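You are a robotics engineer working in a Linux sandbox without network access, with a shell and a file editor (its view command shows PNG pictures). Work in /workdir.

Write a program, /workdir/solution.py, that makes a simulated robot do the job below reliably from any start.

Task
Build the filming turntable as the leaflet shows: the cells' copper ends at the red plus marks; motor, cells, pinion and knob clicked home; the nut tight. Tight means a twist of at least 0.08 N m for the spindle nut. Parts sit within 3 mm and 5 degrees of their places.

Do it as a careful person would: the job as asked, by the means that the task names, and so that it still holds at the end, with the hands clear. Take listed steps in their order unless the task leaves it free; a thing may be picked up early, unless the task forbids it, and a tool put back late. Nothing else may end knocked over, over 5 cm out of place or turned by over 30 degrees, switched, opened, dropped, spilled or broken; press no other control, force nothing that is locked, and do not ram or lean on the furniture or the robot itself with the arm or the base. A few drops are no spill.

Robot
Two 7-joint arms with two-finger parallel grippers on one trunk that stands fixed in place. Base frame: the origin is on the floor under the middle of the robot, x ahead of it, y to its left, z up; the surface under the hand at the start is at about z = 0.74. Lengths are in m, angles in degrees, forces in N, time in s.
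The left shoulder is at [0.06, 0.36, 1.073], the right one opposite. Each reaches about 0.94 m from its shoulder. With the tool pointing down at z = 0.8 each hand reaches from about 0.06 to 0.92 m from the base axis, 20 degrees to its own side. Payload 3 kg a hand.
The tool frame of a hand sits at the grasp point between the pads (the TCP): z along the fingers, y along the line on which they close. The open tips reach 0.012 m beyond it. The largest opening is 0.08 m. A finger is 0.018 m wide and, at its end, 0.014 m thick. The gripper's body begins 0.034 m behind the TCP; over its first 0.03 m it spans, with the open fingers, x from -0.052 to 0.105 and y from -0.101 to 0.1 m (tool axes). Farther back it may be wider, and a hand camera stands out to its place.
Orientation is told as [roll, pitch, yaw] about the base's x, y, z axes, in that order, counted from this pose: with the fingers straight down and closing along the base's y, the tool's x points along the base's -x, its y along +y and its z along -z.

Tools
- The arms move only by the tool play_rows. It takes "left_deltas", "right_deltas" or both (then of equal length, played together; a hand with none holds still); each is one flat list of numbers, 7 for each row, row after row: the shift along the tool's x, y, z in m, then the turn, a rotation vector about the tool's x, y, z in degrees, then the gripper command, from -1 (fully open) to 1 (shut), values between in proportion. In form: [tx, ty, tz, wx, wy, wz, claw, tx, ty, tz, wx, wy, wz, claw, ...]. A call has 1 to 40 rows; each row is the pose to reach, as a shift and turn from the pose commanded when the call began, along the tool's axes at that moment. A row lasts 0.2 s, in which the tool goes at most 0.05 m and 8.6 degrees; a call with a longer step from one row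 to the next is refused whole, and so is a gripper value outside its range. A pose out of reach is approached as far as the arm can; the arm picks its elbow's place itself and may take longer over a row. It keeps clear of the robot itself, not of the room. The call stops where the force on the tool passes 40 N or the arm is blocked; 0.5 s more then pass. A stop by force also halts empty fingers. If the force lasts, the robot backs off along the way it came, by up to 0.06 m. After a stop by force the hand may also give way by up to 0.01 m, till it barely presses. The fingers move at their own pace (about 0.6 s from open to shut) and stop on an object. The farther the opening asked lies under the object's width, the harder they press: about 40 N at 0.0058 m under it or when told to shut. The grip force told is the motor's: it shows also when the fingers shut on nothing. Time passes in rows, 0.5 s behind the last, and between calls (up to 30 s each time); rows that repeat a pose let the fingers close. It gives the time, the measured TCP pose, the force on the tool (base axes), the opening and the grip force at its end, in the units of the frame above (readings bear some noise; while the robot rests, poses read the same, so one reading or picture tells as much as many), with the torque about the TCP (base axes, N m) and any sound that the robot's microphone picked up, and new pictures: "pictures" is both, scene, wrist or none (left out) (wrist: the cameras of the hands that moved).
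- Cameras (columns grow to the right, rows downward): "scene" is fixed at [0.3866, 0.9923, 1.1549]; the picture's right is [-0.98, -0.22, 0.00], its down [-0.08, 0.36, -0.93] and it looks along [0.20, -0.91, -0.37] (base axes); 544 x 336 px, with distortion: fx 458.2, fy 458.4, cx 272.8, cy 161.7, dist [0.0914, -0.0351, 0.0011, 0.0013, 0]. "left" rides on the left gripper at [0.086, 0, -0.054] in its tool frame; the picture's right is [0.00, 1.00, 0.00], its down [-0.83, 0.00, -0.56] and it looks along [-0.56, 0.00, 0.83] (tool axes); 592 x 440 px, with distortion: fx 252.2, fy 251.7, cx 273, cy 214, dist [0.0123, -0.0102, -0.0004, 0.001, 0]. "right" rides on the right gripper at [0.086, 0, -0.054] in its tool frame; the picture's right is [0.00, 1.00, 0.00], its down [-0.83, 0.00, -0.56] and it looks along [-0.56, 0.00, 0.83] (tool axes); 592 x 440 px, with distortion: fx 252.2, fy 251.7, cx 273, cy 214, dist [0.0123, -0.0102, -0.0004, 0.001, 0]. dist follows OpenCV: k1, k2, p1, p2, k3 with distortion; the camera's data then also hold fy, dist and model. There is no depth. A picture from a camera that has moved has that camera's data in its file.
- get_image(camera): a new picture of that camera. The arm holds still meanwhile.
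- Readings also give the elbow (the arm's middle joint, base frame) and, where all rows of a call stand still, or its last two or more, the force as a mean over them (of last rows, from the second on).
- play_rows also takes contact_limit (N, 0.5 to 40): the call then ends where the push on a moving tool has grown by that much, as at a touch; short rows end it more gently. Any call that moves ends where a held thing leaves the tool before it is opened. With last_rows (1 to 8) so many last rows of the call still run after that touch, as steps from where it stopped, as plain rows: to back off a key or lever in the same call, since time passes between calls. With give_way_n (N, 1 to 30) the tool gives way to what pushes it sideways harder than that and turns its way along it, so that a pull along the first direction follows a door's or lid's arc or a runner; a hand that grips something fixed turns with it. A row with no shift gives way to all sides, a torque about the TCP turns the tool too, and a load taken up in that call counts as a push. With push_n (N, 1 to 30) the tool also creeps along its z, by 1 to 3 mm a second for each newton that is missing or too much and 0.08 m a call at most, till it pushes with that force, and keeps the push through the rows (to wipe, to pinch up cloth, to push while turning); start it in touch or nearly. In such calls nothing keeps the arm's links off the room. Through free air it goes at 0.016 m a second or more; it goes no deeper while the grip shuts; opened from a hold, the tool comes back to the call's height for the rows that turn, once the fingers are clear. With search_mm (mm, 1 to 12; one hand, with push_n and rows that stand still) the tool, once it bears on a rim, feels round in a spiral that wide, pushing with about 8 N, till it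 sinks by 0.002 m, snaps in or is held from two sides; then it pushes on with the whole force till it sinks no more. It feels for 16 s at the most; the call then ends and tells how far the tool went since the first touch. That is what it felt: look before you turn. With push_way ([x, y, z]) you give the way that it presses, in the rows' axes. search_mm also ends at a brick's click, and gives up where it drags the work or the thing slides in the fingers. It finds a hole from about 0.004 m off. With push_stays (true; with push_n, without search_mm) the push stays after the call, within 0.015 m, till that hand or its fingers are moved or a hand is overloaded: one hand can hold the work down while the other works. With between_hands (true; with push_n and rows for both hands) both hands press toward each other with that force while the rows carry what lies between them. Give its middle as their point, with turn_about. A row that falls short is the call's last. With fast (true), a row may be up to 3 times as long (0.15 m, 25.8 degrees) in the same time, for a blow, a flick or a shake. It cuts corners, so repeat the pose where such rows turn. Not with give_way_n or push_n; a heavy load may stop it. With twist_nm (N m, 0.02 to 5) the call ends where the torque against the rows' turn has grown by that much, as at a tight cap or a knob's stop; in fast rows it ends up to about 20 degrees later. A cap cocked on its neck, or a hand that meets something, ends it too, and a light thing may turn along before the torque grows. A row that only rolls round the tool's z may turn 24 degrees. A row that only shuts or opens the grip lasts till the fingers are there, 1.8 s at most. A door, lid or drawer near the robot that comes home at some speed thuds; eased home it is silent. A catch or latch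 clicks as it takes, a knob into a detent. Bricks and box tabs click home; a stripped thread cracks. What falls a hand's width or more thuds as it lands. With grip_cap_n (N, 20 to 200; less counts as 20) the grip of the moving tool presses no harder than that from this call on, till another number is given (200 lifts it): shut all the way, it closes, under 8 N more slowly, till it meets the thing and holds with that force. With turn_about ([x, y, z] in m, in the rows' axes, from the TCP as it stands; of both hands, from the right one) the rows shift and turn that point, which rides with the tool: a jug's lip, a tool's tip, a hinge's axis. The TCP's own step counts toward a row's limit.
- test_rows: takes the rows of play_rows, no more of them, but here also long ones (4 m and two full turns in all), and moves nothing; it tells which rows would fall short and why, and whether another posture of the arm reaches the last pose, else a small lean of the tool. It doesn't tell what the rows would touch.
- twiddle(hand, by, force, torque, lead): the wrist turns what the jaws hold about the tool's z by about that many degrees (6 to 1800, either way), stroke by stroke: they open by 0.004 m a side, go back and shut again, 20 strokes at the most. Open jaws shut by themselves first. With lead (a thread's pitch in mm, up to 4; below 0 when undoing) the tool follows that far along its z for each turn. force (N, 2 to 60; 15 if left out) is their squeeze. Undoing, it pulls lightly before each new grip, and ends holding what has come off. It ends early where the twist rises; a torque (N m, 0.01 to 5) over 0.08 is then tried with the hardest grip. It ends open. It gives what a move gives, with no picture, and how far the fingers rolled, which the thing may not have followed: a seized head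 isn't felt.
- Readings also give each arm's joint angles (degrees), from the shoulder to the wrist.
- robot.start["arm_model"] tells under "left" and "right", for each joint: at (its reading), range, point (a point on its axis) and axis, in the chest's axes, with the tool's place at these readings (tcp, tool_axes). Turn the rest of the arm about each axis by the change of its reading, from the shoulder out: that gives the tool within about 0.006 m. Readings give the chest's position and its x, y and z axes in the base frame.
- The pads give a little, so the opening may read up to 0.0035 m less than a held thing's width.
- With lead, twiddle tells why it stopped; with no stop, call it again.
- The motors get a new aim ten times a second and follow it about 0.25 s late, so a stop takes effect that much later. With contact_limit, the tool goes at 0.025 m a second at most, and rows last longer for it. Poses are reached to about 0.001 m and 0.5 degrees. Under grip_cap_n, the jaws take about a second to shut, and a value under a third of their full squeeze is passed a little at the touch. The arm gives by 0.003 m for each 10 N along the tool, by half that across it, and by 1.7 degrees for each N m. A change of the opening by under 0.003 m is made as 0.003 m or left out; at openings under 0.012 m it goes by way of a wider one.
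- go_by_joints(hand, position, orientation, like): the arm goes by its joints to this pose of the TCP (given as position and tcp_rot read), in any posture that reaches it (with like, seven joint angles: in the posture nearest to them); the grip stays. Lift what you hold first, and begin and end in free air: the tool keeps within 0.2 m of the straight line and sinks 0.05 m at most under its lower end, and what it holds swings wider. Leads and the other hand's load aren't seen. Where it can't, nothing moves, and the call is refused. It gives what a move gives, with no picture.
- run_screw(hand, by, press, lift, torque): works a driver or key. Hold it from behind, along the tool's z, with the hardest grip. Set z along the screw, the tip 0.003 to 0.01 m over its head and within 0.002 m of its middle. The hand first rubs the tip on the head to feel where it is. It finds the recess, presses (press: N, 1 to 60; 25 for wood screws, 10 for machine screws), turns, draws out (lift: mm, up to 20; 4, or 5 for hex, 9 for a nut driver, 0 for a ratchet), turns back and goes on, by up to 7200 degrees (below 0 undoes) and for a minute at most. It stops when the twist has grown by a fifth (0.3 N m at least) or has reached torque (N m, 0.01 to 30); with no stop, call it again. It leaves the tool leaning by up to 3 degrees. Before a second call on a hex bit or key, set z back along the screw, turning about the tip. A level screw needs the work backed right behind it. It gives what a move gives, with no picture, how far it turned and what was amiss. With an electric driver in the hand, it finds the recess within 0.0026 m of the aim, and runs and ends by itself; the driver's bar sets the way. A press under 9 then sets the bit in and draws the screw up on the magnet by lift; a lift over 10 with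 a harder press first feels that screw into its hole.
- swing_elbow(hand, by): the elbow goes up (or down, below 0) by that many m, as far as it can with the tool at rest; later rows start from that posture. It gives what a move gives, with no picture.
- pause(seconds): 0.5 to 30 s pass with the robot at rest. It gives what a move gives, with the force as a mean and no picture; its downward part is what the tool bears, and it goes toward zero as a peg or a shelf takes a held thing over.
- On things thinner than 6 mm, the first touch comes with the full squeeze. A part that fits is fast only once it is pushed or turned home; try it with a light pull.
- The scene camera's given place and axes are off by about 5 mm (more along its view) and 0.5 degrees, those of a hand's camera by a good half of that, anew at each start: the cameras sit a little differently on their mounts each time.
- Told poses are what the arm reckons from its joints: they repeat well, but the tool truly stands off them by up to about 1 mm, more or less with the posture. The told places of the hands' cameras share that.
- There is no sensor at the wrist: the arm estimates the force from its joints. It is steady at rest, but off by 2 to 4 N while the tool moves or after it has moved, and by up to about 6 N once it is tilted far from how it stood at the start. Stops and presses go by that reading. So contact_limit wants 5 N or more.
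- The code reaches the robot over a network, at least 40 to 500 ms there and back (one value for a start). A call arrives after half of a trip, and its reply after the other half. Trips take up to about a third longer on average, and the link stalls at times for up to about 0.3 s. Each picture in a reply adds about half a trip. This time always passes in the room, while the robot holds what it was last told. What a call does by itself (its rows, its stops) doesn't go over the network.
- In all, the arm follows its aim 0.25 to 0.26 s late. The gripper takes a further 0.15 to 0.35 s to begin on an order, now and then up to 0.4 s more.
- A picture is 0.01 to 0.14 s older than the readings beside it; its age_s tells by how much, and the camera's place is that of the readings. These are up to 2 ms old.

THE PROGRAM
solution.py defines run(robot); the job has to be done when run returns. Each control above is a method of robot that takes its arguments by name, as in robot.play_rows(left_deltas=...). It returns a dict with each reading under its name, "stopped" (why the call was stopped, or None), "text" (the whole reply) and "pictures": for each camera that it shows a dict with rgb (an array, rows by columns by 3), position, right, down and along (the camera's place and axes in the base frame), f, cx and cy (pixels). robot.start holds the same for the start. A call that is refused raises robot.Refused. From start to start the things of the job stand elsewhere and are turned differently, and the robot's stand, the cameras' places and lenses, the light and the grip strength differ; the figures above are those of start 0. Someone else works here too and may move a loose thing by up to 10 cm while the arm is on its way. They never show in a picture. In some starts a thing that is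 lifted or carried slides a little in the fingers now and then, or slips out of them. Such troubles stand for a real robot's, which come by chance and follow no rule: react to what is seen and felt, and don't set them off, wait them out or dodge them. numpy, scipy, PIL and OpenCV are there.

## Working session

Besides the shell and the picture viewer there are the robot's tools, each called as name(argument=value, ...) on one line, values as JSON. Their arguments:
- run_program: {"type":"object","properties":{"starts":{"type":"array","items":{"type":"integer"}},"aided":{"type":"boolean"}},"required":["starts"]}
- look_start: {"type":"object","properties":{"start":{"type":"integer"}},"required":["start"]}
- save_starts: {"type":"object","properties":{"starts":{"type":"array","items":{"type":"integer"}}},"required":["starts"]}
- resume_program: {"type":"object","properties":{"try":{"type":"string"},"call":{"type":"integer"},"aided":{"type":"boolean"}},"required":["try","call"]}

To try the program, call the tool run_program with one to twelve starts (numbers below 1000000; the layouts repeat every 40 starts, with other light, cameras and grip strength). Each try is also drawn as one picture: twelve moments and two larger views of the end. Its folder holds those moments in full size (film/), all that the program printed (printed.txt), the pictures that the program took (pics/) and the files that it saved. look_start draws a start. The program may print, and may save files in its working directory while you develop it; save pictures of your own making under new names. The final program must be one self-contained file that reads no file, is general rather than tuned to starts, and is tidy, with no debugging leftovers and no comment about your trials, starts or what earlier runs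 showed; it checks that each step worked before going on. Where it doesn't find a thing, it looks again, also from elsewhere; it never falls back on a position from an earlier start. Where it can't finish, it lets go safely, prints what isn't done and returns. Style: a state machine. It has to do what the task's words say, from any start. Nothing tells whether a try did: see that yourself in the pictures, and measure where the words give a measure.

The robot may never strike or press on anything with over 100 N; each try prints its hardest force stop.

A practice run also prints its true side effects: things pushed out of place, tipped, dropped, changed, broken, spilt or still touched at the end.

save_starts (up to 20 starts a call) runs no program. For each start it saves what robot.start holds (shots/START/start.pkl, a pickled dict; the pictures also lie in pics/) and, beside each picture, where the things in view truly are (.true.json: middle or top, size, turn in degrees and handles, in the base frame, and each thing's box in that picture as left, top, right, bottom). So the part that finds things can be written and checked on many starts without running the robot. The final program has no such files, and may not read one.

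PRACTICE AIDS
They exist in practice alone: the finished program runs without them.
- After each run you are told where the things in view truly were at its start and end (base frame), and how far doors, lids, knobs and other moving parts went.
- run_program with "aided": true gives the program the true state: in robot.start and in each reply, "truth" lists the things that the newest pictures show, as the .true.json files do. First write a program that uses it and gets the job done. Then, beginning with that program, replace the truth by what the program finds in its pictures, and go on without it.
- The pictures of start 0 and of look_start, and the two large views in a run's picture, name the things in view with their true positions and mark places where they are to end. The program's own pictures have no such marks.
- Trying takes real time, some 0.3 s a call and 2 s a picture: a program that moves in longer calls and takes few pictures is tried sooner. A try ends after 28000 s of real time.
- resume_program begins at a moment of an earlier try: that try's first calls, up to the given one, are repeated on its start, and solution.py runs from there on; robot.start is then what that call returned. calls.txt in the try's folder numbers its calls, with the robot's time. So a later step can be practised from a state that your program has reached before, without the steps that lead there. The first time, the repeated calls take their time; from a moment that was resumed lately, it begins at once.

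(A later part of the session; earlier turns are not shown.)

run_program(starts=[279,359,320,350,351,354,343,327,334,332,321,324], aided=true)

```text
start 279: the program ran to its end; ended at 994 s after 465 calls; force stops 0; side effects: none; picture: runs/049_start279/film.png
truly, at the start (base frame, m): small gear middle [0.597, -0.284, 0.754], turned 41.0 degrees; large gear middle [0.73, -0.28, 0.762], turned -90.0 degrees; orange roller middle [0.797, -0.17, 0.756], turned 9.0 degrees; orange roller middle [0.842, 0.016, 0.756], turned -65.0 degrees; orange roller middle [0.853, -0.034, 0.756], turned 152.0 degrees; black platter middle [0.79, 0.247, 0.763], turned -90.0 degrees; display plinth middle [0.836, -0.239, 0.764], turned 16.0 degrees; gear motor middle [0.702, -0.347, 0.761], turned -43.0 degrees; green cell middle [0.645, 0.11, 0.759], turned -90.0 degrees; green cell middle [0.695, 0.11, 0.759], turned -90.0 degrees; brass pinion middle [0.72, -0.205, 0.759], turned -90.0 degrees; speed knob middle [0.611, -0.422, 0.756], turned -29.0 degrees; spindle nut middle [0.74, -0.461, 0.751], turned 153.0 degrees
truly, at the end (base frame, m): black platter middle [0.726, -0.056, 0.794], turned -109.0 degrees; display plinth middle [0.727, -0.056, 0.806], turned 26.0 degrees; speed knob middle [0.618, -0.055, 0.778], turned -29.0 degrees; spindle nut middle [0.726, -0.056, 0.809], turned -164.0 degrees
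The turntable is built.
sim 994 s, cpu 82 s, rss 345 MB, elbow out [235, 219]

start 359: the program ran to its end; ended at 1097 s after 536 calls; force stops 0; side effects: none; picture: runs/049_start359/film.png
truly, at the start (base frame, m): small gear middle [0.597, -0.284, 0.754], turned 41.0 degrees; large gear middle [0.73, -0.28, 0.762], turned -90.0 degrees; orange roller middle [0.797, -0.17, 0.756], turned 9.0 degrees; orange roller middle [0.842, 0.016, 0.756], turned -65.0 degrees; orange roller middle [0.853, -0.034, 0.756], turned 152.0 degrees; black platter middle [0.79, 0.247, 0.763], turned -90.0 degrees; display plinth middle [0.836, -0.239, 0.764], turned 16.0 degrees; gear motor middle [0.702, -0.347, 0.761], turned -43.0 degrees; green cell middle [0.645, 0.11, 0.759], turned -90.0 degrees; green cell middle [0.695, 0.11, 0.759], turned -90.0 degrees; brass pinion middle [0.72, -0.205, 0.759], turned -90.0 degrees; speed knob middle [0.611, -0.422, 0.756], turned -29.0 degrees; spindle nut middle [0.74, -0.461, 0.751], turned 153.0 degrees
truly, at the end (base frame, m): black platter middle [0.724, -0.057, 0.794], turned -111.0 degrees; display plinth middle [0.724, -0.057, 0.806], turned 23.0 degrees; speed knob middle [0.616, -0.054, 0.778], turned -31.0 degrees
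Setback: that is the nut
Setback: the right hand did not get there: stopped in row 5 (right hand): the held thing left the tool; the commanded pose is now the measured one
Setback: the nut is not where it was
The turntable is built.
sim 1096 s, cpu 94 s, rss 349 MB, elbow out [234, 214]

start 320: the program ran to its end; ended at 1109 s after 498 calls; force stops 0; side effects: none; picture: runs/049_start320/film.png
truly, at the start (base frame, m): small gear middle [0.499, -0.08, 0.746], turned -61.0 degrees; large gear middle [0.775, -0.239, 0.755], turned 156.0 degrees; orange roller middle [0.835, 0.084, 0.756], turned -89.0 degrees; orange roller middle [0.754, 0.226, 0.756], turned -141.0 degrees; orange roller middle [0.798, 0.186, 0.756], turned 147.0 degrees; black platter middle [0.741, 0.424, 0.763], turned -105.0 degrees; display plinth middle [0.804, -0.086, 0.764], turned -52.0 degrees; gear motor middle [0.623, -0.044, 0.761], turned 158.0 degrees; green cell middle [0.522, 0.332, 0.752], turned -176.0 degrees; green cell middle [0.645, 0.26, 0.759], turned -90.0 degrees; brass pinion middle [0.67, -0.055, 0.759], turned -90.0 degrees; speed knob middle [0.618, -0.295, 0.756], turned -97.0 degrees; spindle nut middle [0.684, -0.312, 0.751], turned -20.0 degrees; turntable housing middle [0.657, 0.095, 0.78], turned -90.0 degrees; blue kit board middle [0.705, 0.095, 0.753], turned -90.0 degrees; turntable leaflet middle [0.975, 0.095, 0.873], turned -90.0 degrees
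truly, at the end (base frame, m): black platter middle [0.673, 0.097, 0.794], turned 155.0 degrees; display plinth middle [0.674, 0.096, 0.806], turned -31.0 degrees; speed knob middle [0.565, 0.096, 0.778], turned -97.0 degrees; spindle nut middle [0.673, 0.097, 0.809], turned 60.0 degrees
Setback: the nut is not tight
The turntable is built.
sim 1109 s, cpu 79 s, rss 361 MB, elbow out [137, 314]

start 350: the program ran to its end; ended at 985 s after 500 calls; force stops 0; side effects: none; picture: runs/049_start350/film.png
truly, at the start (base frame, m): small gear middle [0.462, -0.188, 0.746], turned -107.0 degrees; large gear middle [0.628, -0.342, 0.755], turned -109.0 degrees; orange roller middle [0.75, 0.068, 0.756], turned -156.0 degrees; orange roller middle [0.754, 0.004, 0.756], turned 83.0 degrees; orange roller middle [0.802, 0.247, 0.756], turned 120.0 degrees; black platter middle [0.704, 0.432, 0.758], turned 80.0 degrees; display plinth middle [0.779, -0.148, 0.764], turned 173.0 degrees; gear motor middle [0.493, -0.133, 0.761], turned 90.0 degrees; green cell middle [0.477, 0.188, 0.752], turned 167.0 degrees; green cell middle [0.595, 0.21, 0.759], turned -90.0 degrees; brass pinion middle [0.62, -0.105, 0.759], turned -90.0 degrees; speed knob middle [0.431, -0.257, 0.748], turned 176.0 degrees; spindle nut middle [0.713, -0.225, 0.754], turned 53.0 degrees; turntable housing middle [0.607, 0.045, 0.78], turned -90.0 degrees; blue kit board middle [0.655, 0.045, 0.753], turned -90.0 degrees; turntable leaflet middle [0.925, 0.045, 0.873], turned -90.0 degrees
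truly, at the end (base frame, m): black platter middle [0.625, 0.044, 0.794], turned 57.0 degrees; display plinth middle [0.624, 0.045, 0.806], turned -179.0 degrees; speed knob middle [0.516, 0.045, 0.778], turned 176.0 degrees; spindle nut middle [0.624, 0.044, 0.809], turned 143.0 degrees
Setback: the roller is not where it was
The turntable is built.
sim 984 s, cpu 83 s, rss 343 MB, elbow out [201, 274]

start 351: the program ran to its end; ended at 1340 s after 651 calls; force stops 0; side effects: none; picture: runs/049_start351/film.png
truly, at the start (base frame, m): small gear middle [0.544, -0.085, 0.754], turned -31.0 degrees; large gear middle [0.68, -0.13, 0.762], turned -90.0 degrees; orange roller middle [0.8, 0.164, 0.756], turned 106.0 degrees; orange roller middle [0.849, 0.273, 0.756], turned 11.0 degrees; orange roller middle [0.734, 0.307, 0.756], turned 44.0 degrees; black platter middle [0.735, 0.474, 0.759], turned 40.0 degrees; display plinth middle [0.759, -0.051, 0.764], turned 72.0 degrees; gear motor middle [0.553, -0.159, 0.761], turned 37.0 degrees; green cell middle [0.557, 0.337, 0.755], turned -92.0 degrees; green cell middle [0.645, 0.26, 0.759], turned -90.0 degrees; brass pinion middle [0.67, -0.055, 0.759], turned -90.0 degrees; speed knob middle [0.52, -0.276, 0.751], turned 95.0 degrees; spindle nut middle [0.807, -0.204, 0.754], turned 157.0 degrees; turntable housing middle [0.657, 0.095, 0.78], turned -90.0 degrees; blue kit board middle [0.705, 0.095, 0.753], turned -90.0 degrees
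truly, at the end (base frame, m): black platter middle [0.672, 0.093, 0.794], turned 13.0 degrees; display plinth middle [0.673, 0.093, 0.806], turned 92.0 degrees; speed knob middle [0.564, 0.093, 0.778], turned 17.0 degrees; spindle nut middle [0.672, 0.094, 0.809], turned -60.0 degrees
Setback: the right hand did not get there: stopped in row 7 (right hand): the held thing left the tool; the commanded pose is now the measured one
Setback: the left hand did not get there: stopped in row 6 (left hand): the held thing left the tool; the commanded pose is now the measured one
Setback: the small gear is not where it was
Setback: the left hand did not get there: stopped in row 7 (left hand): the held thing left the tool; the commanded pose is now the measured one
Setback: the right hand did not get there: stopped in row 4 (right hand): the held thing left the tool; the commanded pose is now the measured one
The turntable is built.
sim 1340 s, cpu 114 s, rss 344 MB, elbow out [173, 291]

start 354: the program ran to its end; ended at 1031 s after 496 calls; force stops 0; side effects: none; picture: runs/049_start354/film.png
truly, at the start (base frame, m): small gear middle [0.544, -0.108, 0.754], turned -1.0 degrees; large gear middle [0.735, -0.294, 0.755], turned 153.0 degrees; orange roller middle [0.81, 0.186, 0.756], turned -127.0 degrees; orange roller middle [0.721, 0.214, 0.756], turned -179.0 degrees; orange roller middle [0.847, 0.077, 0.756], turned 74.0 degrees; black platter middle [0.725, 0.475, 0.759], turned 73.0 degrees; display plinth middle [0.811, -0.094, 0.764], turned -168.0 degrees; gear motor middle [0.57, -0.062, 0.761], turned 169.0 degrees; green cell middle [0.558, 0.311, 0.755], turned -117.0 degrees; green cell middle [0.645, 0.26, 0.759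], turned -90.0 degrees; brass pinion middle [0.67, -0.055, 0.759], turned -90.0 degrees; speed knob middle [0.524, -0.222, 0.751], turned 88.0 degrees; spindle nut middle [0.822, -0.197, 0.754], turned 18.0 degrees; turntable housing middle [0.657, 0.095, 0.78], turned -90.0 degrees; blue kit board middle [0.705, 0.095, 0.753], turned -90.0 degrees
truly, at the end (base frame, m): black platter middle [0.674, 0.094, 0.794], turned 10.0 degrees; display plinth middle [0.674, 0.093, 0.806], turned -149.0 degrees; speed knob middle [0.566, 0.096, 0.778], turned 135.0 degrees; spindle nut middle [0.674, 0.094, 0.809], turned 88.0 degrees
The turntable is built.
sim 1031 s, cpu 81 s, rss 356 MB, elbow out [162, 306]

start 343: the program ran to its end; ended at 1171 s after 497 calls; force stops 0; side effects: none; picture: runs/049_start343/film.png
truly, at the start (base frame, m): small gear middle [0.506, -0.215, 0.746], turned 163.0 degrees; large gear middle [0.776, -0.301, 0.755], turned -132.0 degrees; orange roller middle [0.681, 0.12, 0.756], turned -173.0 degrees; orange roller middle [0.804, -0.037, 0.756], turned 94.0 degrees; orange roller middle [0.825, 0.073, 0.756], turned 38.0 degrees; black platter middle [0.719, 0.372, 0.759], turned 41.0 degrees; display plinth middle [0.737, -0.149, 0.764], turned -12.0 degrees; gear motor middle [0.521, 0.055, 0.753], turned -3.0 degrees; green cell middle [0.503, 0.136, 0.747], turned -88.0 degrees; green cell middle [0.645, 0.16, 0.759], turned -90.0 degrees; brass pinion middle [0.67, -0.155, 0.759], turned -90.0 degrees; speed knob middle [0.641, -0.331, 0.756], turned 5.0 degrees; spindle nut middle [0.848, -0.261, 0.754], turned 133.0 degrees; turntable housing middle [0.657, -0.005, 0.78], turned -90.0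 degrees; blue kit board middle [0.705, -0.005, 0.753], turned -90.0 degrees
truly, at the end (base frame, m): black platter middle [0.671, -0.007, 0.794], turned -20.0 degrees; display plinth middle [0.67, -0.007, 0.806], turned 58.0 degrees; speed knob middle [0.563, -0.006, 0.778], turned 4.0 degrees
The turntable is built.
sim 1171 s, cpu 79 s, rss 353 MB, elbow out [262, 223]

start 327: the program ran to its end; ended at 1042 s after 498 calls; force stops 0; side effects: none; picture: runs/049_start327/film.png
truly, at the start (base frame, m): small gear middle [0.466, -0.254, 0.746], turned 139.0 degrees; large gear middle [0.68, -0.377, 0.755], turned -144.0 degrees; orange roller middle [0.758, 0.04, 0.756], turned -108.0 degrees; orange roller middle [0.764, -0.107, 0.756], turned -89.0 degrees; orange roller middle [0.756, 0.08, 0.756], turned 14.0 degrees; black platter middle [0.665, 0.374, 0.759], turned -166.0 degrees; display plinth middle [0.722, -0.181, 0.764], turned 22.0 degrees; gear motor middle [0.479, 0.149, 0.757], turned -65.0 degrees; green cell middle [0.504, 0.207, 0.755], turned -67.0 degrees; green cell middle [0.603, 0.165, 0.755], turned -179.0 degrees; brass pinion middle [0.62, -0.155, 0.759], turned -90.0 degrees; speed knob middle [0.48, -0.35, 0.752], turned 85.0 degrees; spindle nut middle [0.692, -0.277, 0.754], turned -133.0 degrees; turntable housing middle [0.607, -0.005, 0.78], turned -90.0 degrees; blue kit board middle [0.655, -0.005, 0.753], turned -90.0 degrees; turntable leaflet middle [0.928, 0.011, 0.873], turned -89.0 degrees
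truly, at the end (base frame, m): black platter middle [0.623, -0.007, 0.794], turned -97.0 degrees; display plinth middle [0.623, -0.007, 0.806], turned 72.0 degrees; speed knob middle [0.515, -0.007, 0.778], turned 85.0 degrees; spindle nut middle [0.623, -0.007, 0.809], turned -13.0 degrees
Setback: the nut is not tight
The turntable is built.
sim 1042 s, cpu 86 s, rss 347 MB, elbow out [270, 229]

start 334: the program ran to its end; ended at 947 s after 469 calls; force stops 0; side effects: none; picture: runs/049_start334/film.png
truly, at the start (base frame, m): small gear middle [0.481, -0.186, 0.751], turned -5.0 degrees; large gear middle [0.619, -0.33, 0.755], turned 81.0 degrees; orange roller middle [0.793, -0.11, 0.756], turned 74.0 degrees; orange roller middle [0.752, 0.116, 0.756], turned 25.0 degrees; orange roller middle [0.794, -0.003, 0.756], turned -98.0 degrees; black platter middle [0.739, 0.36, 0.761], turned 37.0 degrees; display plinth middle [0.779, -0.196, 0.764], turned -86.0 degrees; gear motor middle [0.476, -0.266, 0.757], turned 79.0 degrees; green cell middle [0.534, 0.227, 0.755], turned -141.0 degrees; green cell middle [0.595, 0.16, 0.759], turned -90.0 degrees; brass pinion middle [0.62, -0.155, 0.759], turned -90.0 degrees; speed knob middle [0.522, -0.351, 0.756], turned -111.0 degrees; spindle nut middle [0.712, -0.292, 0.754], turned 11.0 degrees; turntable housing middle [0.607, -0.005, 0.78], turned -90.0 degrees; blue kit board middle [0.655, -0.005, 0.753], turned -90.0 degrees; turntable leaflet middle [0.929, -0.005, 0.873], turned -91.0 degrees
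truly, at the end (base frame, m): black platter middle [0.624, -0.007, 0.794], turned -30.0 degrees; display plinth middle [0.624, -0.008, 0.806], turned -76.0 degrees; speed knob middle [0.516, -0.007, 0.778], turned -111.0 degrees
The turntable is built.
sim 947 s, cpu 78 s, rss 351 MB, elbow out [261, 229]

start 332: the program ran to its end; ended at 1006 s after 510 calls; force stops 0; side effects: none; picture: runs/049_start332/film.png
truly, at the start (base frame, m): small gear middle [0.456, -0.153, 0.746], turned 171.0 degrees; large gear middle [0.655, -0.345, 0.755], turned 66.0 degrees; orange roller middle [0.751, 0.081, 0.756], turned -110.0 degrees; orange roller middle [0.747, -0.036, 0.756], turned -62.0 degrees; orange roller middle [0.718, 0.197, 0.756], turned 25.0 degrees; black platter middle [0.712, 0.429, 0.759], turned -83.0 degrees; display plinth middle [0.709, -0.095, 0.764], turned 84.0 degrees; gear motor middle [0.511, -0.085, 0.761], turned 115.0 degrees; green cell middle [0.514, 0.224, 0.755], turned 103.0 degrees; green cell middle [0.595, 0.21, 0.759], turned -90.0 degrees; brass pinion middle [0.62, -0.105, 0.759], turned -90.0 degrees; speed knob middle [0.475, -0.236, 0.751], turned 96.0 degrees; spindle nut middle [0.704, -0.272, 0.754], turned 12.0 degrees; turntable housing middle [0.607, 0.045, 0.78], turned -90.0 degrees; blue kit board middle [0.655, 0.045, 0.753], turned -90.0 degrees; turntable leaflet middle [0.928, 0.029, 0.873], turned -89.0 degrees
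truly, at the end (base frame, m): black platter middle [0.624, 0.045, 0.794], turned -108.0 degrees; display plinth middle [0.624, 0.045, 0.806], turned 172.0 degrees; speed knob middle [0.516, 0.047, 0.778], turned 48.0 degrees; spindle nut middle [0.624, 0.045, 0.809], turned 88.0 degrees
Setback: the roller is not where it was
The turntable is built.
sim 1006 s, cpu 83 s, rss 347 MB, elbow out [193, 292]

start 321: the program ran to its end; ended at 1152 s after 480 calls; force stops 0; side effects: none; picture: runs/049_start321/film.png
truly, at the start (base frame, m): small gear middle [0.544, -0.158, 0.754], turned 116.0 degrees; large gear middle [0.68, -0.13, 0.762], turned -90.0 degrees; orange roller middle [0.715, 0.291, 0.756], turned -104.0 degrees; orange roller middle [0.805, 0.282, 0.756], turned -52.0 degrees; orange roller middle [0.821, 0.054, 0.756], turned -176.0 degrees; black platter middle [0.812, 0.428, 0.76], turned 97.0 degrees; display plinth middle [0.779, -0.115, 0.764], turned 96.0 degrees; gear motor middle [0.608, -0.081, 0.761], turned 136.0 degrees; green cell middle [0.589, 0.228, 0.755], turned 2.0 degrees; green cell middle [0.645, 0.26, 0.759], turned -90.0 degrees; brass pinion middle [0.67, -0.055, 0.759], turned -90.0 degrees; speed knob middle [0.623, -0.281, 0.756], turned -8.0 degrees; spindle nut middle [0.727, -0.235, 0.754], turned 25.0 degrees; turntable housing middle [0.657, 0.095, 0.78], turned -90.0 degrees; blue kit board middle [0.705, 0.095, 0.753], turned -90.0 degrees
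truly, at the end (base frame, m): black platter middle [0.674, 0.093, 0.794], turned 16.0 degrees; display plinth middle [0.674, 0.094, 0.806], turned 115.0 degrees; speed knob middle [0.566, 0.095, 0.778], turned -9.0 degrees; spindle nut middle [0.674, 0.093, 0.809], turned 75.0 degrees
The turntable is built.
sim 1152 s, cpu 83 s, rss 348 MB, elbow out [171, 335]

start 324: the program ran to its end; ended at 1079 s after 483 calls; force stops 1, the hardest at 40 N; side effects: none; picture: runs/049_start324/film.png
truly, at the start (base frame, m): small gear middle [0.583, -0.179, 0.754], turned -135.0 degrees; large gear middle [0.687, -0.215, 0.759], turned 38.0 degrees; orange roller middle [0.772, 0.163, 0.756], turned 41.0 degrees; orange roller middle [0.806, 0.055, 0.756], turned 45.0 degrees; orange roller middle [0.68, 0.192, 0.756], turned -69.0 degrees; black platter middle [0.735, 0.383, 0.763], turned -164.0 degrees; display plinth middle [0.821, -0.157, 0.764], turned -19.0 degrees; gear motor middle [0.586, -0.089, 0.761], turned 2.0 degrees; green cell middle [0.512, 0.235, 0.747], turned 35.0 degrees; green cell middle [0.645, 0.21, 0.759], turned -90.0 degrees; brass pinion middle [0.67, -0.105, 0.759], turned -90.0 degrees; speed knob middle [0.543, -0.288, 0.756], turned 165.0 degrees; spindle nut middle [0.725, -0.299, 0.754], turned 70.0 degrees; turntable housing middle [0.657, 0.045, 0.78], turned -90.0 degrees; blue kit board middle [0.705, 0.045, 0.753], turned -90.0 degrees
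truly, at the end (base frame, m): black platter middle [0.675, 0.045, 0.794], turned -172.0 degrees; display plinth middle [0.676, 0.046, 0.806], turned -52.0 degrees; speed knob middle [0.567, 0.044, 0.778], turned 165.0 degrees
Setback: the plinth does not sit right
The turntable is built.
sim 1079 s, cpu 87 s, rss 365 MB, elbow out [215, 275]
```

```bash
cd /workdir; ls runs | tail -20; wc -l src/*.py
```

```text
045_start312
045_start313
045_start315
045_start316
045_start318
046_start312
047_start312
048_start312
049_start279
049_start320
049_start321
049_start324
049_start327
049_start332
049_start334
049_start343
049_start350
049_start351
049_start354
049_start359
   321 src/10_geometry.py
   145 src/20_kit.py
   218 src/30_vision.py
   257 src/35_find.py
   228 src/40_arm.py
   224 src/45_scene.py
   296 src/50_plan.py
   478 src/60_builder.py
  2167 total
```

```bash
cd /workdir; cat src/60_builder.py
```

```text
# ---------------------------------------------------------------------------------------------
# The state machine
# ---------------------------------------------------------------------------------------------

STATIONS = ((500, 380, 20), (720, 380, 5), (720, 110, 5), (500, 110, 20))       # x, y, pitch
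SURVEY_HEIGHT = 970.0
CALIBRATION_LOOKS = ((-40, 0, 190), (20, 0, 230), (80, 20, 200), (150, 0, 190))     # yaw, pitch, distance
LEAST_QUALITY = 0.12
EASED, GENTLE, FIRM, HARD = 4, 8, 24, 30    # N
SNUG_TWIST, TIGHT_TWIST = 0.1, 0.16         # N m
THUMB_OPENING = 10.0
MOST_TROUBLES, MOST_SETBACKS = 4, 20        # with a part before the bench is looked over anew, and in a step


class State(Enum):
    SURVEY = auto()         # look over the bench and list the loose parts
    SCOUR = auto()          # look into the housing for a part that may have fallen there
    CHOOSE = auto()         # take the next step of the leaflet
    LOCATE = auto()         # look closely at the part
    PLAN = auto()           # choose arm, hold and seat
    DRAG = auto()           # draw it out of a corner where it can't be gripped
    PICK = auto()
    SET_DOWN = auto()       # put the part on the board, to take it anew
    ALIGN = auto()          # bring it over its seat, by sight
    INSERT = auto()         # let it in, by feel
    PRESS = auto()          # push it home
    THUMB = auto()          # the same from above, where it slides in the fingers
    SCREW = auto()
    TIGHTEN = auto()
    CHECK = auto()          # let go and see whether it sits right
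    MEND = auto()           # press all that should click once more, as a click is missing
    RECOVER = auto()        # free the hand after a mishap
    FINISH = auto()
    DONE = auto()


class Builder:
    """Each state is the method of its name, which gives the next state."""

    def __init__(self, robot):
        self.robot = robot
        self.arms = [Arm(robot, side) for side in ('right', 'left')]
        self.scene = self.part = self.move = None
        self.held = None            # the part's pose in the tool's frame, while it is held
        self.carried = None         # the kind that was last picked up
        self.snags = 0              # mishaps since that pick
        self.setbacks = 0           # since the last step that was done
        self.undone = []

    def run(self):
        state = State.SURVEY
        while state is not State.DONE:
            try:
                state = getattr(self, state.name.lower())()
            except Exception as mishap:         # whatever has gone wrong, the hand is freed first
                self.arm.forget_aim()
                state = self.setback(mishap, State.RECOVER)
        self.undone += [kind.name for kind in LEAFLET_ORDER if self.scene is None or self.scene.free_seats(kind)]
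        print('Not done: ' + ', '.join(self.undone) if self.undone else 'The turntable is built.')

    def setback(self, what, then):
        print('Setback:', what)
        self.setbacks += 1
        if self.part is not None:
            self.part.troubles += 1
        if self.setbacks <= MOST_SETBACKS:
            return then
        return {1: State.RECOVER, 2: State.FINISH}.get(self.setbacks - MOST_SETBACKS, State.DONE)

    # Helpers ---------------------------------------------------------------------------------

    def use(self, arm, afresh=False):
        for other in self.arms:
            if other is not arm:
                other.park()
        self.arm = arm
        if afresh or arm.parked or arm.flipped:
            arm.take_posture(*READY)

    def holding(self):
        return (self.held is not None and not self.arm.shut
                and abs(self.arm.opening + PAD_GIVE - self.move.hold.width) < self.move.hold.slack)

    def clicks(self):
        """Books the clicks and pops that have been heard to the seat in hand, and gives its balance."""
        for arm in self.arms:
            self.move.seat.clicks, arm.clicks = self.move.seat.clicks + arm.clicks, 0
        return self.move.seat.clicks

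    def click_missing(self):
        return self.clicks() < int(self.part.kind.clicks)

    def push_home(self, *forces):
        """Bears down with one force after another till the click is there, and eases off."""
        for force in forces:
            if self.click_missing():
                self.arm.bear_down(force)
        self.arm.bear_down(EASED)

    def load(self):
        return np.empty((0, 3)) if self.held is None else carry(self.held, self.part.kind.shape.cloud[::5])

    def goal(self):
        """The tool's pose that puts the held part where it is meant to go."""
        return self.scene.housing @ self.move.place @ inverse(self.held)

    def rise(self):
        return self.arm.tool[2, 3] - self.goal()[2, 3]

    def look_down(self, pose, terrain, opening=None):
        """A view from beside the pose, where the camera has what is under the fingers straight below it."""
        load = self.load()
        poses = np.array([pose @ frame(X * -aside) for aside in (70, 50, 30, 0)])
        poses[:, 2, 3] = pose[2, 3]
        room = terrain.gaps(poses, np.vstack([hand_cloud(0, FULL_OPENING), load]))[:, -1]
        poses[:, 2, 3] += np.clip(12 - room, 0, 60)
        costs = self.arm.effort(poses) + np.clip(12 - room, 0, None) / 15 + np.arange(len(poses))
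        self.arm.travel(poses[costs.argmin()], terrain, load, opening)
        return self.arm.look()

    def look_around(self, centre, distance, cover, used=()):
        """Two views of a place from different sides, by the arm that has it easier."""
        terrain, views = self.scene.terrain(), []
        options = {arm: viewpoints(arm, centre, distance, terrain, cover, used) for arm in self.arms}
        self.use(min(options, key=lambda arm: options[arm][0] + arm.parked))
        for pose in options[self.arm][1:]:
            self.arm.travel(pose, terrain, opening=FULL_OPENING)
            views.append(self.arm.look())
        return views

    def let_go(self):
        """Opens and draws straight up; the part is taken to stay where it is."""
        arm = self.arm
        if self.held is not None:
            centre, axis = (arm.tool @ self.held)[:3, [3, 2]].T
            self.part.pose, self.held = axis_frame(centre, axis), None
        arm.set_opening(max(arm.opening, self.move.hold.width + 2 * self.part.kind.release))
        arm.lift(45)

    def put_down(self):
        """Lowers the held part onto whatever is under it."""
        self.arm.feel(shifted(self.arm.aim, Z * (TABLE_Z - self.arm.aim[2, 3])), step=4)
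        self.let_go()

    def fumble(self, what):
        self.arm.failures.append(self.move.grasp)
        self.part.fumbles += 1
        return self.setback(what, State.CHOOSE)

    def lose(self):
        return self.setback(f'the {self.part.kind.name} has slipped', State.RECOVER)

    # States ----------------------------------------------------------------------------------

    def survey(self):
        views, housing = [], None
        for arm in sorted(self.arms, key=lambda arm: arm is not self.arm):
            self.use(arm, afresh=True)
            seen = []
            for x, y, pitch in STATIONS + 25 * np.sin(self.setbacks * np.array([1.7, 2.9, 0])):
                arm.move(frame((x, y * arm.sign, SURVEY_HEIGHT), hand_rotation(0, pitch)), opening=FULL_OPENING)
                seen.append(arm.look())
            if not arm.lens.known:
                balance_white(seen)
                housing = spot_housing(seen)
                if housing is None:
                    return self.setback('no housing in sight', State.SURVEY)
                close, outward = [], heading(housing[:3, 3] - arm.shoulder)
                for yaw, pitch, distance in CALIBRATION_LOOKS:
                    target = np.r_[housing[:2, 3], BOARD_Z + 12]
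                    arm.move(looking_pose(target, distance, hand_rotation(outward - arm.sign * yaw, pitch)))
                    close.append(arm.look())
                housing = calibrate(close, housing)
                if rate(HOUSING, close, housing).quality < 2 * LEAST_QUALITY:
                    arm.lens = Lens()
                    return self.setback('the housing is not where it seemed', State.SURVEY)
                arm.lens.known = True
                for view in seen:
                    view.renew()
            views += seen
        if self.scene is None:
            self.scene = Scene(spot_board(views, housing), housing, [arm.shoulder for arm in self.arms])
            for arm in self.arms:
                arm.wall = arm.sign * self.scene.board[1, 3] + BENCH_HALF
        elif not self.scene.find_housing(views):
            return self.setback('no housing in sight', State.SURVEY)
        self.scene.take_stock(views)
        kind = self.scene.next_kind()
        return State.SCOUR if kind and self.scene.worst_doubt(kind) > 2 * (kind is not self.carried) else State.CHOOSE

    def scour(self):
        scene, kind = self.scene, self.scene.next_kind()
        views = self.look_around(scene.housing[:3, 3] + Z * 20, 190, Shape([]), self.part.looks if self.part else ())
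        scene.follow_housing(views)
        seen = scene.search_housing(kind, [view.against(scene.assembly, scene.housing) for view in views])
        tried = sum(scene.in_housing(place) for place in scene.vain[kind])
        if (seen.quality > max(LEAST_QUALITY, 0.4 * kind.sure) and scene.has_room(kind, seen.pose)
                and tried < 2 * scene.worst_doubt(kind)):
            spare = scene.parts(kind)[len(scene.free_seats(kind)) - 1:]
            scene.loose = [part for part in scene.loose if part not in spare] + [Part(kind, seen.pose)]
        return State.CHOOSE

    def choose(self):
        """A part that lies in the housing comes before its like, as it may be in their way."""
        scene, kind = self.scene, self.scene.next_kind()
        if kind is None:
            return State.FINISH
        if not scene.parts(kind):
            return self.setback(f'no {kind.name} in sight', State.SURVEY)

        def rank(part):
            place = part.pose[:3, 3]
            return part.troubles + 3 * scene.doubt(kind, place) - 4 * scene.in_housing(place, 90), -place[0]

        self.part = min(scene.parts(kind), key=rank)
        if self.part.troubles < MOST_TROUBLES:
            return State.LOCATE
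        scene.vain[kind].append(self.part.pose[:3, 3])
        return State.SURVEY

    def locate(self):
        scene, part = self.scene, self.part
        centre, cover = part.pose[:3, 3], scene.cover(part.pose[:3, 3], part)
        views = self.look_around(centre, 130 + 0.8 * part.kind.shape.radius, cover, part.looks)
        part.looks += tuple(view.tool for view in views)
        share = 1.0
        if scene.in_housing(centre) and not part.kind.blinds:
            scene.follow_housing([view.without(part.kind.shape, part.pose) for view in views])
            views, share = [view.against(scene.assembly, scene.housing) for view in views], 0.5

        rivals = [kind for kind in LOOK_ALIKES if scene.free_seats(kind)] if part.kind in LOOK_ALIKES else [part.kind]
        seen = {kind: find_pose(kind, views, centre, cover, scene.board) for kind in rivals}
        kind = max(seen, key=lambda kind: seen[kind].merit)
        least = max(LEAST_QUALITY, share * kind.sure * 0.8 ** scene.doubt(kind, centre))
        if seen[kind].quality < least or not scene.has_room(kind, seen[kind].pose):
            scene.vain[part.kind].append(centre)
            return self.setback(f'the {part.kind.name} is not where it was', State.SURVEY)
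        part.pose = seen[kind].pose
        if kind is not part.kind:
            scene.vain[part.kind].append(centre)
            return self.setback(f'that is the {kind.name}', State.CHOOSE if scene.rename(part, kind) else State.SURVEY)
        scene.refresh_around(part, views)
        return State.PLAN

    def plan(self):
        self.move = plan_part(self.part, self.scene, self.arms, 2 * self.part.shifts)
        if self.move is None or self.move.gap == PINCH_GAP and self.part.fumbles >= 2:
            return self.setback(f'no room to take the {self.part.kind.name}', State.DRAG)
        self.use(self.move.arm)
        if self.move.seat is not None and self.part.kind.blinds:
            terrain = self.scene.terrain()
            above = shifted(self.scene.housing @ self.move.place @ self.move.hold.pose, Z * 70)
            if not self.scene.follow_housing([self.look_down(above, terrain)]):
                return self.setback('the housing is not where it was', State.SURVEY)
        return State.PICK

    def drag(self):
        part, scene = self.part, self.scene
        move, part.fumbles = plan_drag(part, scene, self.arms), 0
        if move is None:
            return State.CHOOSE
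        self.use(move.arm)
        arm, motion = move.arm, scene.housing @ move.place @ inverse(part.pose)
        arm.travel(shifted(move.grasp, Z * 25), scene.terrain(), opening=0)
        arm.feel(shifted(move.grasp, -3 * Z), step=2)
        if arm.tool[2, 3] < move.grasp[2, 3] + 3:
            arm.press(GENTLE, list(arm.path([motion @ arm.aim], step=1, turn_step=2))[:40], contact_limit=12)
            part.pose = shifted(part.pose, (motion @ part.pose - part.pose)[:3, 3] / 2)
        arm.lift(45)
        arm.failures.append(move.grasp)
        return State.LOCATE

    def pick(self):
        arm, part, hold, scene = self.arm, self.part, self.move.hold, self.scene
        shape, cover = part.kind.shape, scene.cover(part.pose[:3, 3], part)
        pose = self.move.grasp @ inverse(hold.pose)
        terrain, opening = scene.terrain(), hold.width + 2 * self.move.gap
        views = [self.look_down(shifted(self.move.grasp, Z * 45), terrain, opening)]
        seen = follow(shape, views, pose, cover, reach=4, height=0.2, tilt=0.3)
        if seen.quality < LEAST_QUALITY:
            return self.setback(f'the {part.kind.name} has moved', State.LOCATE)

        grasp = seen.pose @ hold.pose
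        clear = 6 + np.ptp(carry(pose, shape.cloud)[:, 2])
        arm.come_over(shifted(grasp, Z * clear), terrain, hand_cloud(hold.width, opening))
        arm.feel(grasp, step=3)
        if np.linalg.norm(arm.tool[:3, 3] - grasp[:3, 3]) > 2.2:
            arm.lift(45)
            return self.fumble(f'the fingers did not get down beside the {part.kind.name}')

        views.append(arm.look())
        slant = abs(90 * part.kind.lies - angle_between(pose[:3, 2], Z))
        seen = follow(shape, views, seen.pose, cover, reach=2, height=1.5, tilt=0.3 + 0.15 * slant)
        if seen.quality < LEAST_QUALITY:
            arm.lift(45)
            return self.setback(f'the {part.kind.name} is not between the fingers', State.CHOOSE)
        off = (seen.pose @ hold.pose - arm.tool)[:3, 3]
        if np.linalg.norm(off) > 1.2:
            arm.feel(shifted(arm.aim, off), step=1)
        self.held = squared(inverse(arm.tool) @ seen.pose, inverse(hold.pose))
        arm.set_opening(0)
        if not self.holding():
            self.let_go()
            return self.fumble(f'no good grip on the {part.kind.name}')
        self.carried, self.snags = part.kind, 0
        if self.move.seat is None:
            return State.SET_DOWN
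        off = self.goal()[:3, 3] - arm.tool[:3, 3]
        if (part.kind.clicks or part.kind.lead) and np.linalg.norm(off[:2]) < 2 and abs(off[2]) < part.kind.mouth:
            return State.SCREW if part.kind.lead else State.PRESS
        return State.ALIGN

    def set_down(self):
        arm, part = self.arm, self.part
        arm.lift(12, step=4)
        arm.travel(shifted(self.goal(), Z * 12), self.scene.terrain(part), self.load())
        arm.feel(shifted(self.goal(), -3 * Z), step=2)
        self.let_go()
        part.shifts += 1
        if self.setbacks > MOST_SETBACKS:
            return State.FINISH
        then = State.LOCATE if part.troubles < MOST_TROUBLES else State.CHOOSE
        return then if part.shifts < 4 else self.setback(f'the {part.kind.name} needs shift after shift', then)

    def align(self):
        arm, kind, scene = self.arm, self.part.kind, self.scene
        arm.lift(12, step=4)
        held, width, terrain = self.held, self.move.hold.width, scene.terrain(self.part)
        views = [self.look_down(shifted(self.goal(), Z * (kind.entry + 30)), terrain)]
        for rise in (kind.entry + 6, kind.entry + 3):
            if not self.holding():
                return self.lose()
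            self.held = follow_held(kind.shape, views, held)
            past = [view.without(kind.shape, view.tool @ self.held) for view in views]
            if not kind.blinds and not scene.follow_housing(past):
                return self.setback('the housing is not where it was', State.RECOVER)
            cloud = np.vstack([hand_cloud(width, width), self.load()])
            arm.come_over(shifted(self.goal(), Z * rise), terrain, cloud, step=20)
            views += [arm.look()] if len(views) < 2 else []
        self.move.seat.clicks = min(self.clicks(), 0)
        return State.INSERT

    def insert(self):
        arm, kind = self.arm, self.part.kind
        arm.feel(shifted(self.goal(), -Z), step=1.5)
        if self.rise() > kind.mouth and self.holding():
            arm.bear_down(GENTLE)
        if self.rise() > kind.mouth and self.holding():
            arm.press(GENTLE, search_mm=3)
        if not self.holding():
            return self.lose()
        if self.rise() <= kind.mouth:
            return State.SCREW if kind.lead else State.PRESS
        arm.lift(25)
        self.move.seat.balks += 1
        return self.setback(f'the {kind.name} did not go in', State.RECOVER if self.part.troubles % 2 else State.ALIGN)

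    def press(self):
        arm, kind = self.arm, self.part.kind
        if kind.clicks:
            self.push_home(GENTLE, FIRM)
            self.let_go()
            return State.THUMB if self.click_missing() else State.CHECK
        if self.rise() > 1.2:
            arm.bear_down(GENTLE)
        if self.rise() > 1.2 and not kind.lies:
            about = arm.aim @ self.held
            arm.press(GENTLE, [about @ level_frame(0, 0, 0, 12 * share) @ inverse(self.held)
                               for share in np.sin(np.linspace(0, 2 * np.pi, 17))])
        return State.CHECK

    def thumb(self):
        arm = self.arm
        lowest = np.array([9 * np.clip(-20 * arm.aim[2, 0], -1, 1), 0, FINGER_TIP])
        pose = shifted(arm.aim, self.part.pose[:3, 3] - carry(arm.aim, lowest))
        arm.move(shifted(pose, Z * 20), opening=THUMB_OPENING, step=5)
        arm.feel(pose, step=2)
        self.push_home(FIRM, HARD)
        arm.lift(40)
        self.move.seat.forced += 1
        return State.CHECK

    def screw(self):
        """Runs the nut down. The hand lags behind it, so its rise is reckoned from the turns."""
        arm, kind, rise = self.arm, self.part.kind, self.rise()
        for _ in range(4):
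            rise -= arm.twiddle(900, kind.lead, SNUG_TWIST) * kind.lead / 360
            stopped = arm.stopped
            arm.feel(shifted(arm.aim, Z * (max(rise, 0) - self.rise())), step=1.5)
            if stopped:
                break
        if not stopped or 'twist' not in stopped:
            return State.CHECK
        if rise < 3:
            return State.TIGHTEN
        arm.twiddle(-900, -kind.lead, 2 * TIGHT_TWIST)
        return self.setback(f'the {kind.name} binds', State.ALIGN) if self.holding() else State.CHECK

    def tighten(self):
        """Bears down, so that the housing can't turn along, and turns till the twist is there."""
        arm, seat = self.arm, self.move.seat
        arm.set_opening(0)
        if self.holding():
            arm.bear_down(GENTLE)
            arm.press(GENTLE, [arm.aim @ level_frame(0, 0, 0, angle) for angle in range(1, 16)],
                      twist_nm=SNUG_TWIST if seat.forced else TIGHT_TWIST)
            seat.tight = 'torque grew' in (arm.stopped or '')
            seat.forced += 1
        return State.CHECK

    def check(self):
        arm, part, scene, seat, kind = self.arm, self.part, self.scene, self.move.seat, self.part.kind
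        if self.held is not None:
            self.let_go()
        arm.set_opening(FULL_OPENING)
        views = [arm.look(), self.look_down(arm.aim, scene.terrain())]
        if not scene.follow_housing([view.without(kind.shape, part.pose) for view in views]) and not kind.blinds:
            return self.setback('the housing is not where it was', State.SURVEY)
        meant = scene.housing @ self.move.place
        seen = follow(kind.shape, views, meant, scene.cover(meant[:3, 3], part), reach=4, height=3, tilt=3)
        off = (seen.pose - meant)[:3, 3]
        if (seen.quality < LEAST_QUALITY or np.linalg.norm(off) > 2.6 or np.linalg.norm(off[:2]) > kind.leeway
                or angle_between(seen.pose[:3, 2], meant[:3, 2]) > 5):
            return self.setback(f'the {kind.name} does not sit right', State.LOCATE)
        if kind.clicks and self.click_missing() and seat.forced < 2:
            return self.setback(f'the {kind.name} has not clicked', State.LOCATE)
        if kind.lead and not seat.tight:
            return self.setback(f'the {kind.name} is not tight', State.LOCATE)
        scene.build(part, seat)
        self.setbacks = 0
        return State.MEND if self.click_missing() else State.CHOOSE

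    def mend(self):
        arm, scene, terrain = self.arm, self.scene, self.scene.terrain()
        for seat in reversed([seat for seat in scene.seats if seat.taken and seat.kind.clicks]):
            place = scene.housing @ seat.pose
            top = carry(place, seat.kind.shape.cloud)[:, 2].max()
            poses = frame((*place[:2, 3], top + FINGER_TIP + 2), hand_rotation(0)) @ SPINS
            costs = arm.effort(poses) + terrain.crowding(poses, hand_cloud(0, THUMB_OPENING))
            if self.click_missing() and costs.min() < np.inf:
                arm.travel(shifted(poses[costs.argmin()], Z * 10), terrain, opening=THUMB_OPENING)
                arm.feel(shifted(poses[costs.argmin()], -6 * Z), step=2)
                self.push_home(FIRM, HARD)
                arm.lift(45)
        if self.click_missing():
            self.undone.append(f'a click is missing since the {self.part.kind.name} was put in')
        return State.CHOOSE

    def recover(self):
        arm, part, scene = self.arm, self.part, self.scene
        lost = self.held is not None and (arm.shut or arm.asked_opening > 0)
        self.snags += 1
        if lost:
            self.held = None
            scene.loose.remove(part)
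        elif self.held is not None and self.snags > 2:
            self.put_down()
        arm.lift(min(30, CLEAR_HEIGHT - arm.aim[2, 3]))
        if self.held is not None:
            self.use(arm)
            self.move = plan_set_down(part, self.held, self.move, scene, self.arms)
            return State.SET_DOWN
        if self.setbacks > MOST_SETBACKS:
            return State.FINISH
        fell_in = lost and part.kind.paint in NEUTRALS and scene.in_housing(arm.tool[:3, 3])
        return State.SCOUR if fell_in else State.SURVEY

    def finish(self):
        if self.held is not None:
            self.put_down()
        for arm in self.arms:
            arm.park()
        return State.DONE


def run(robot):
    Builder(robot).run()
```

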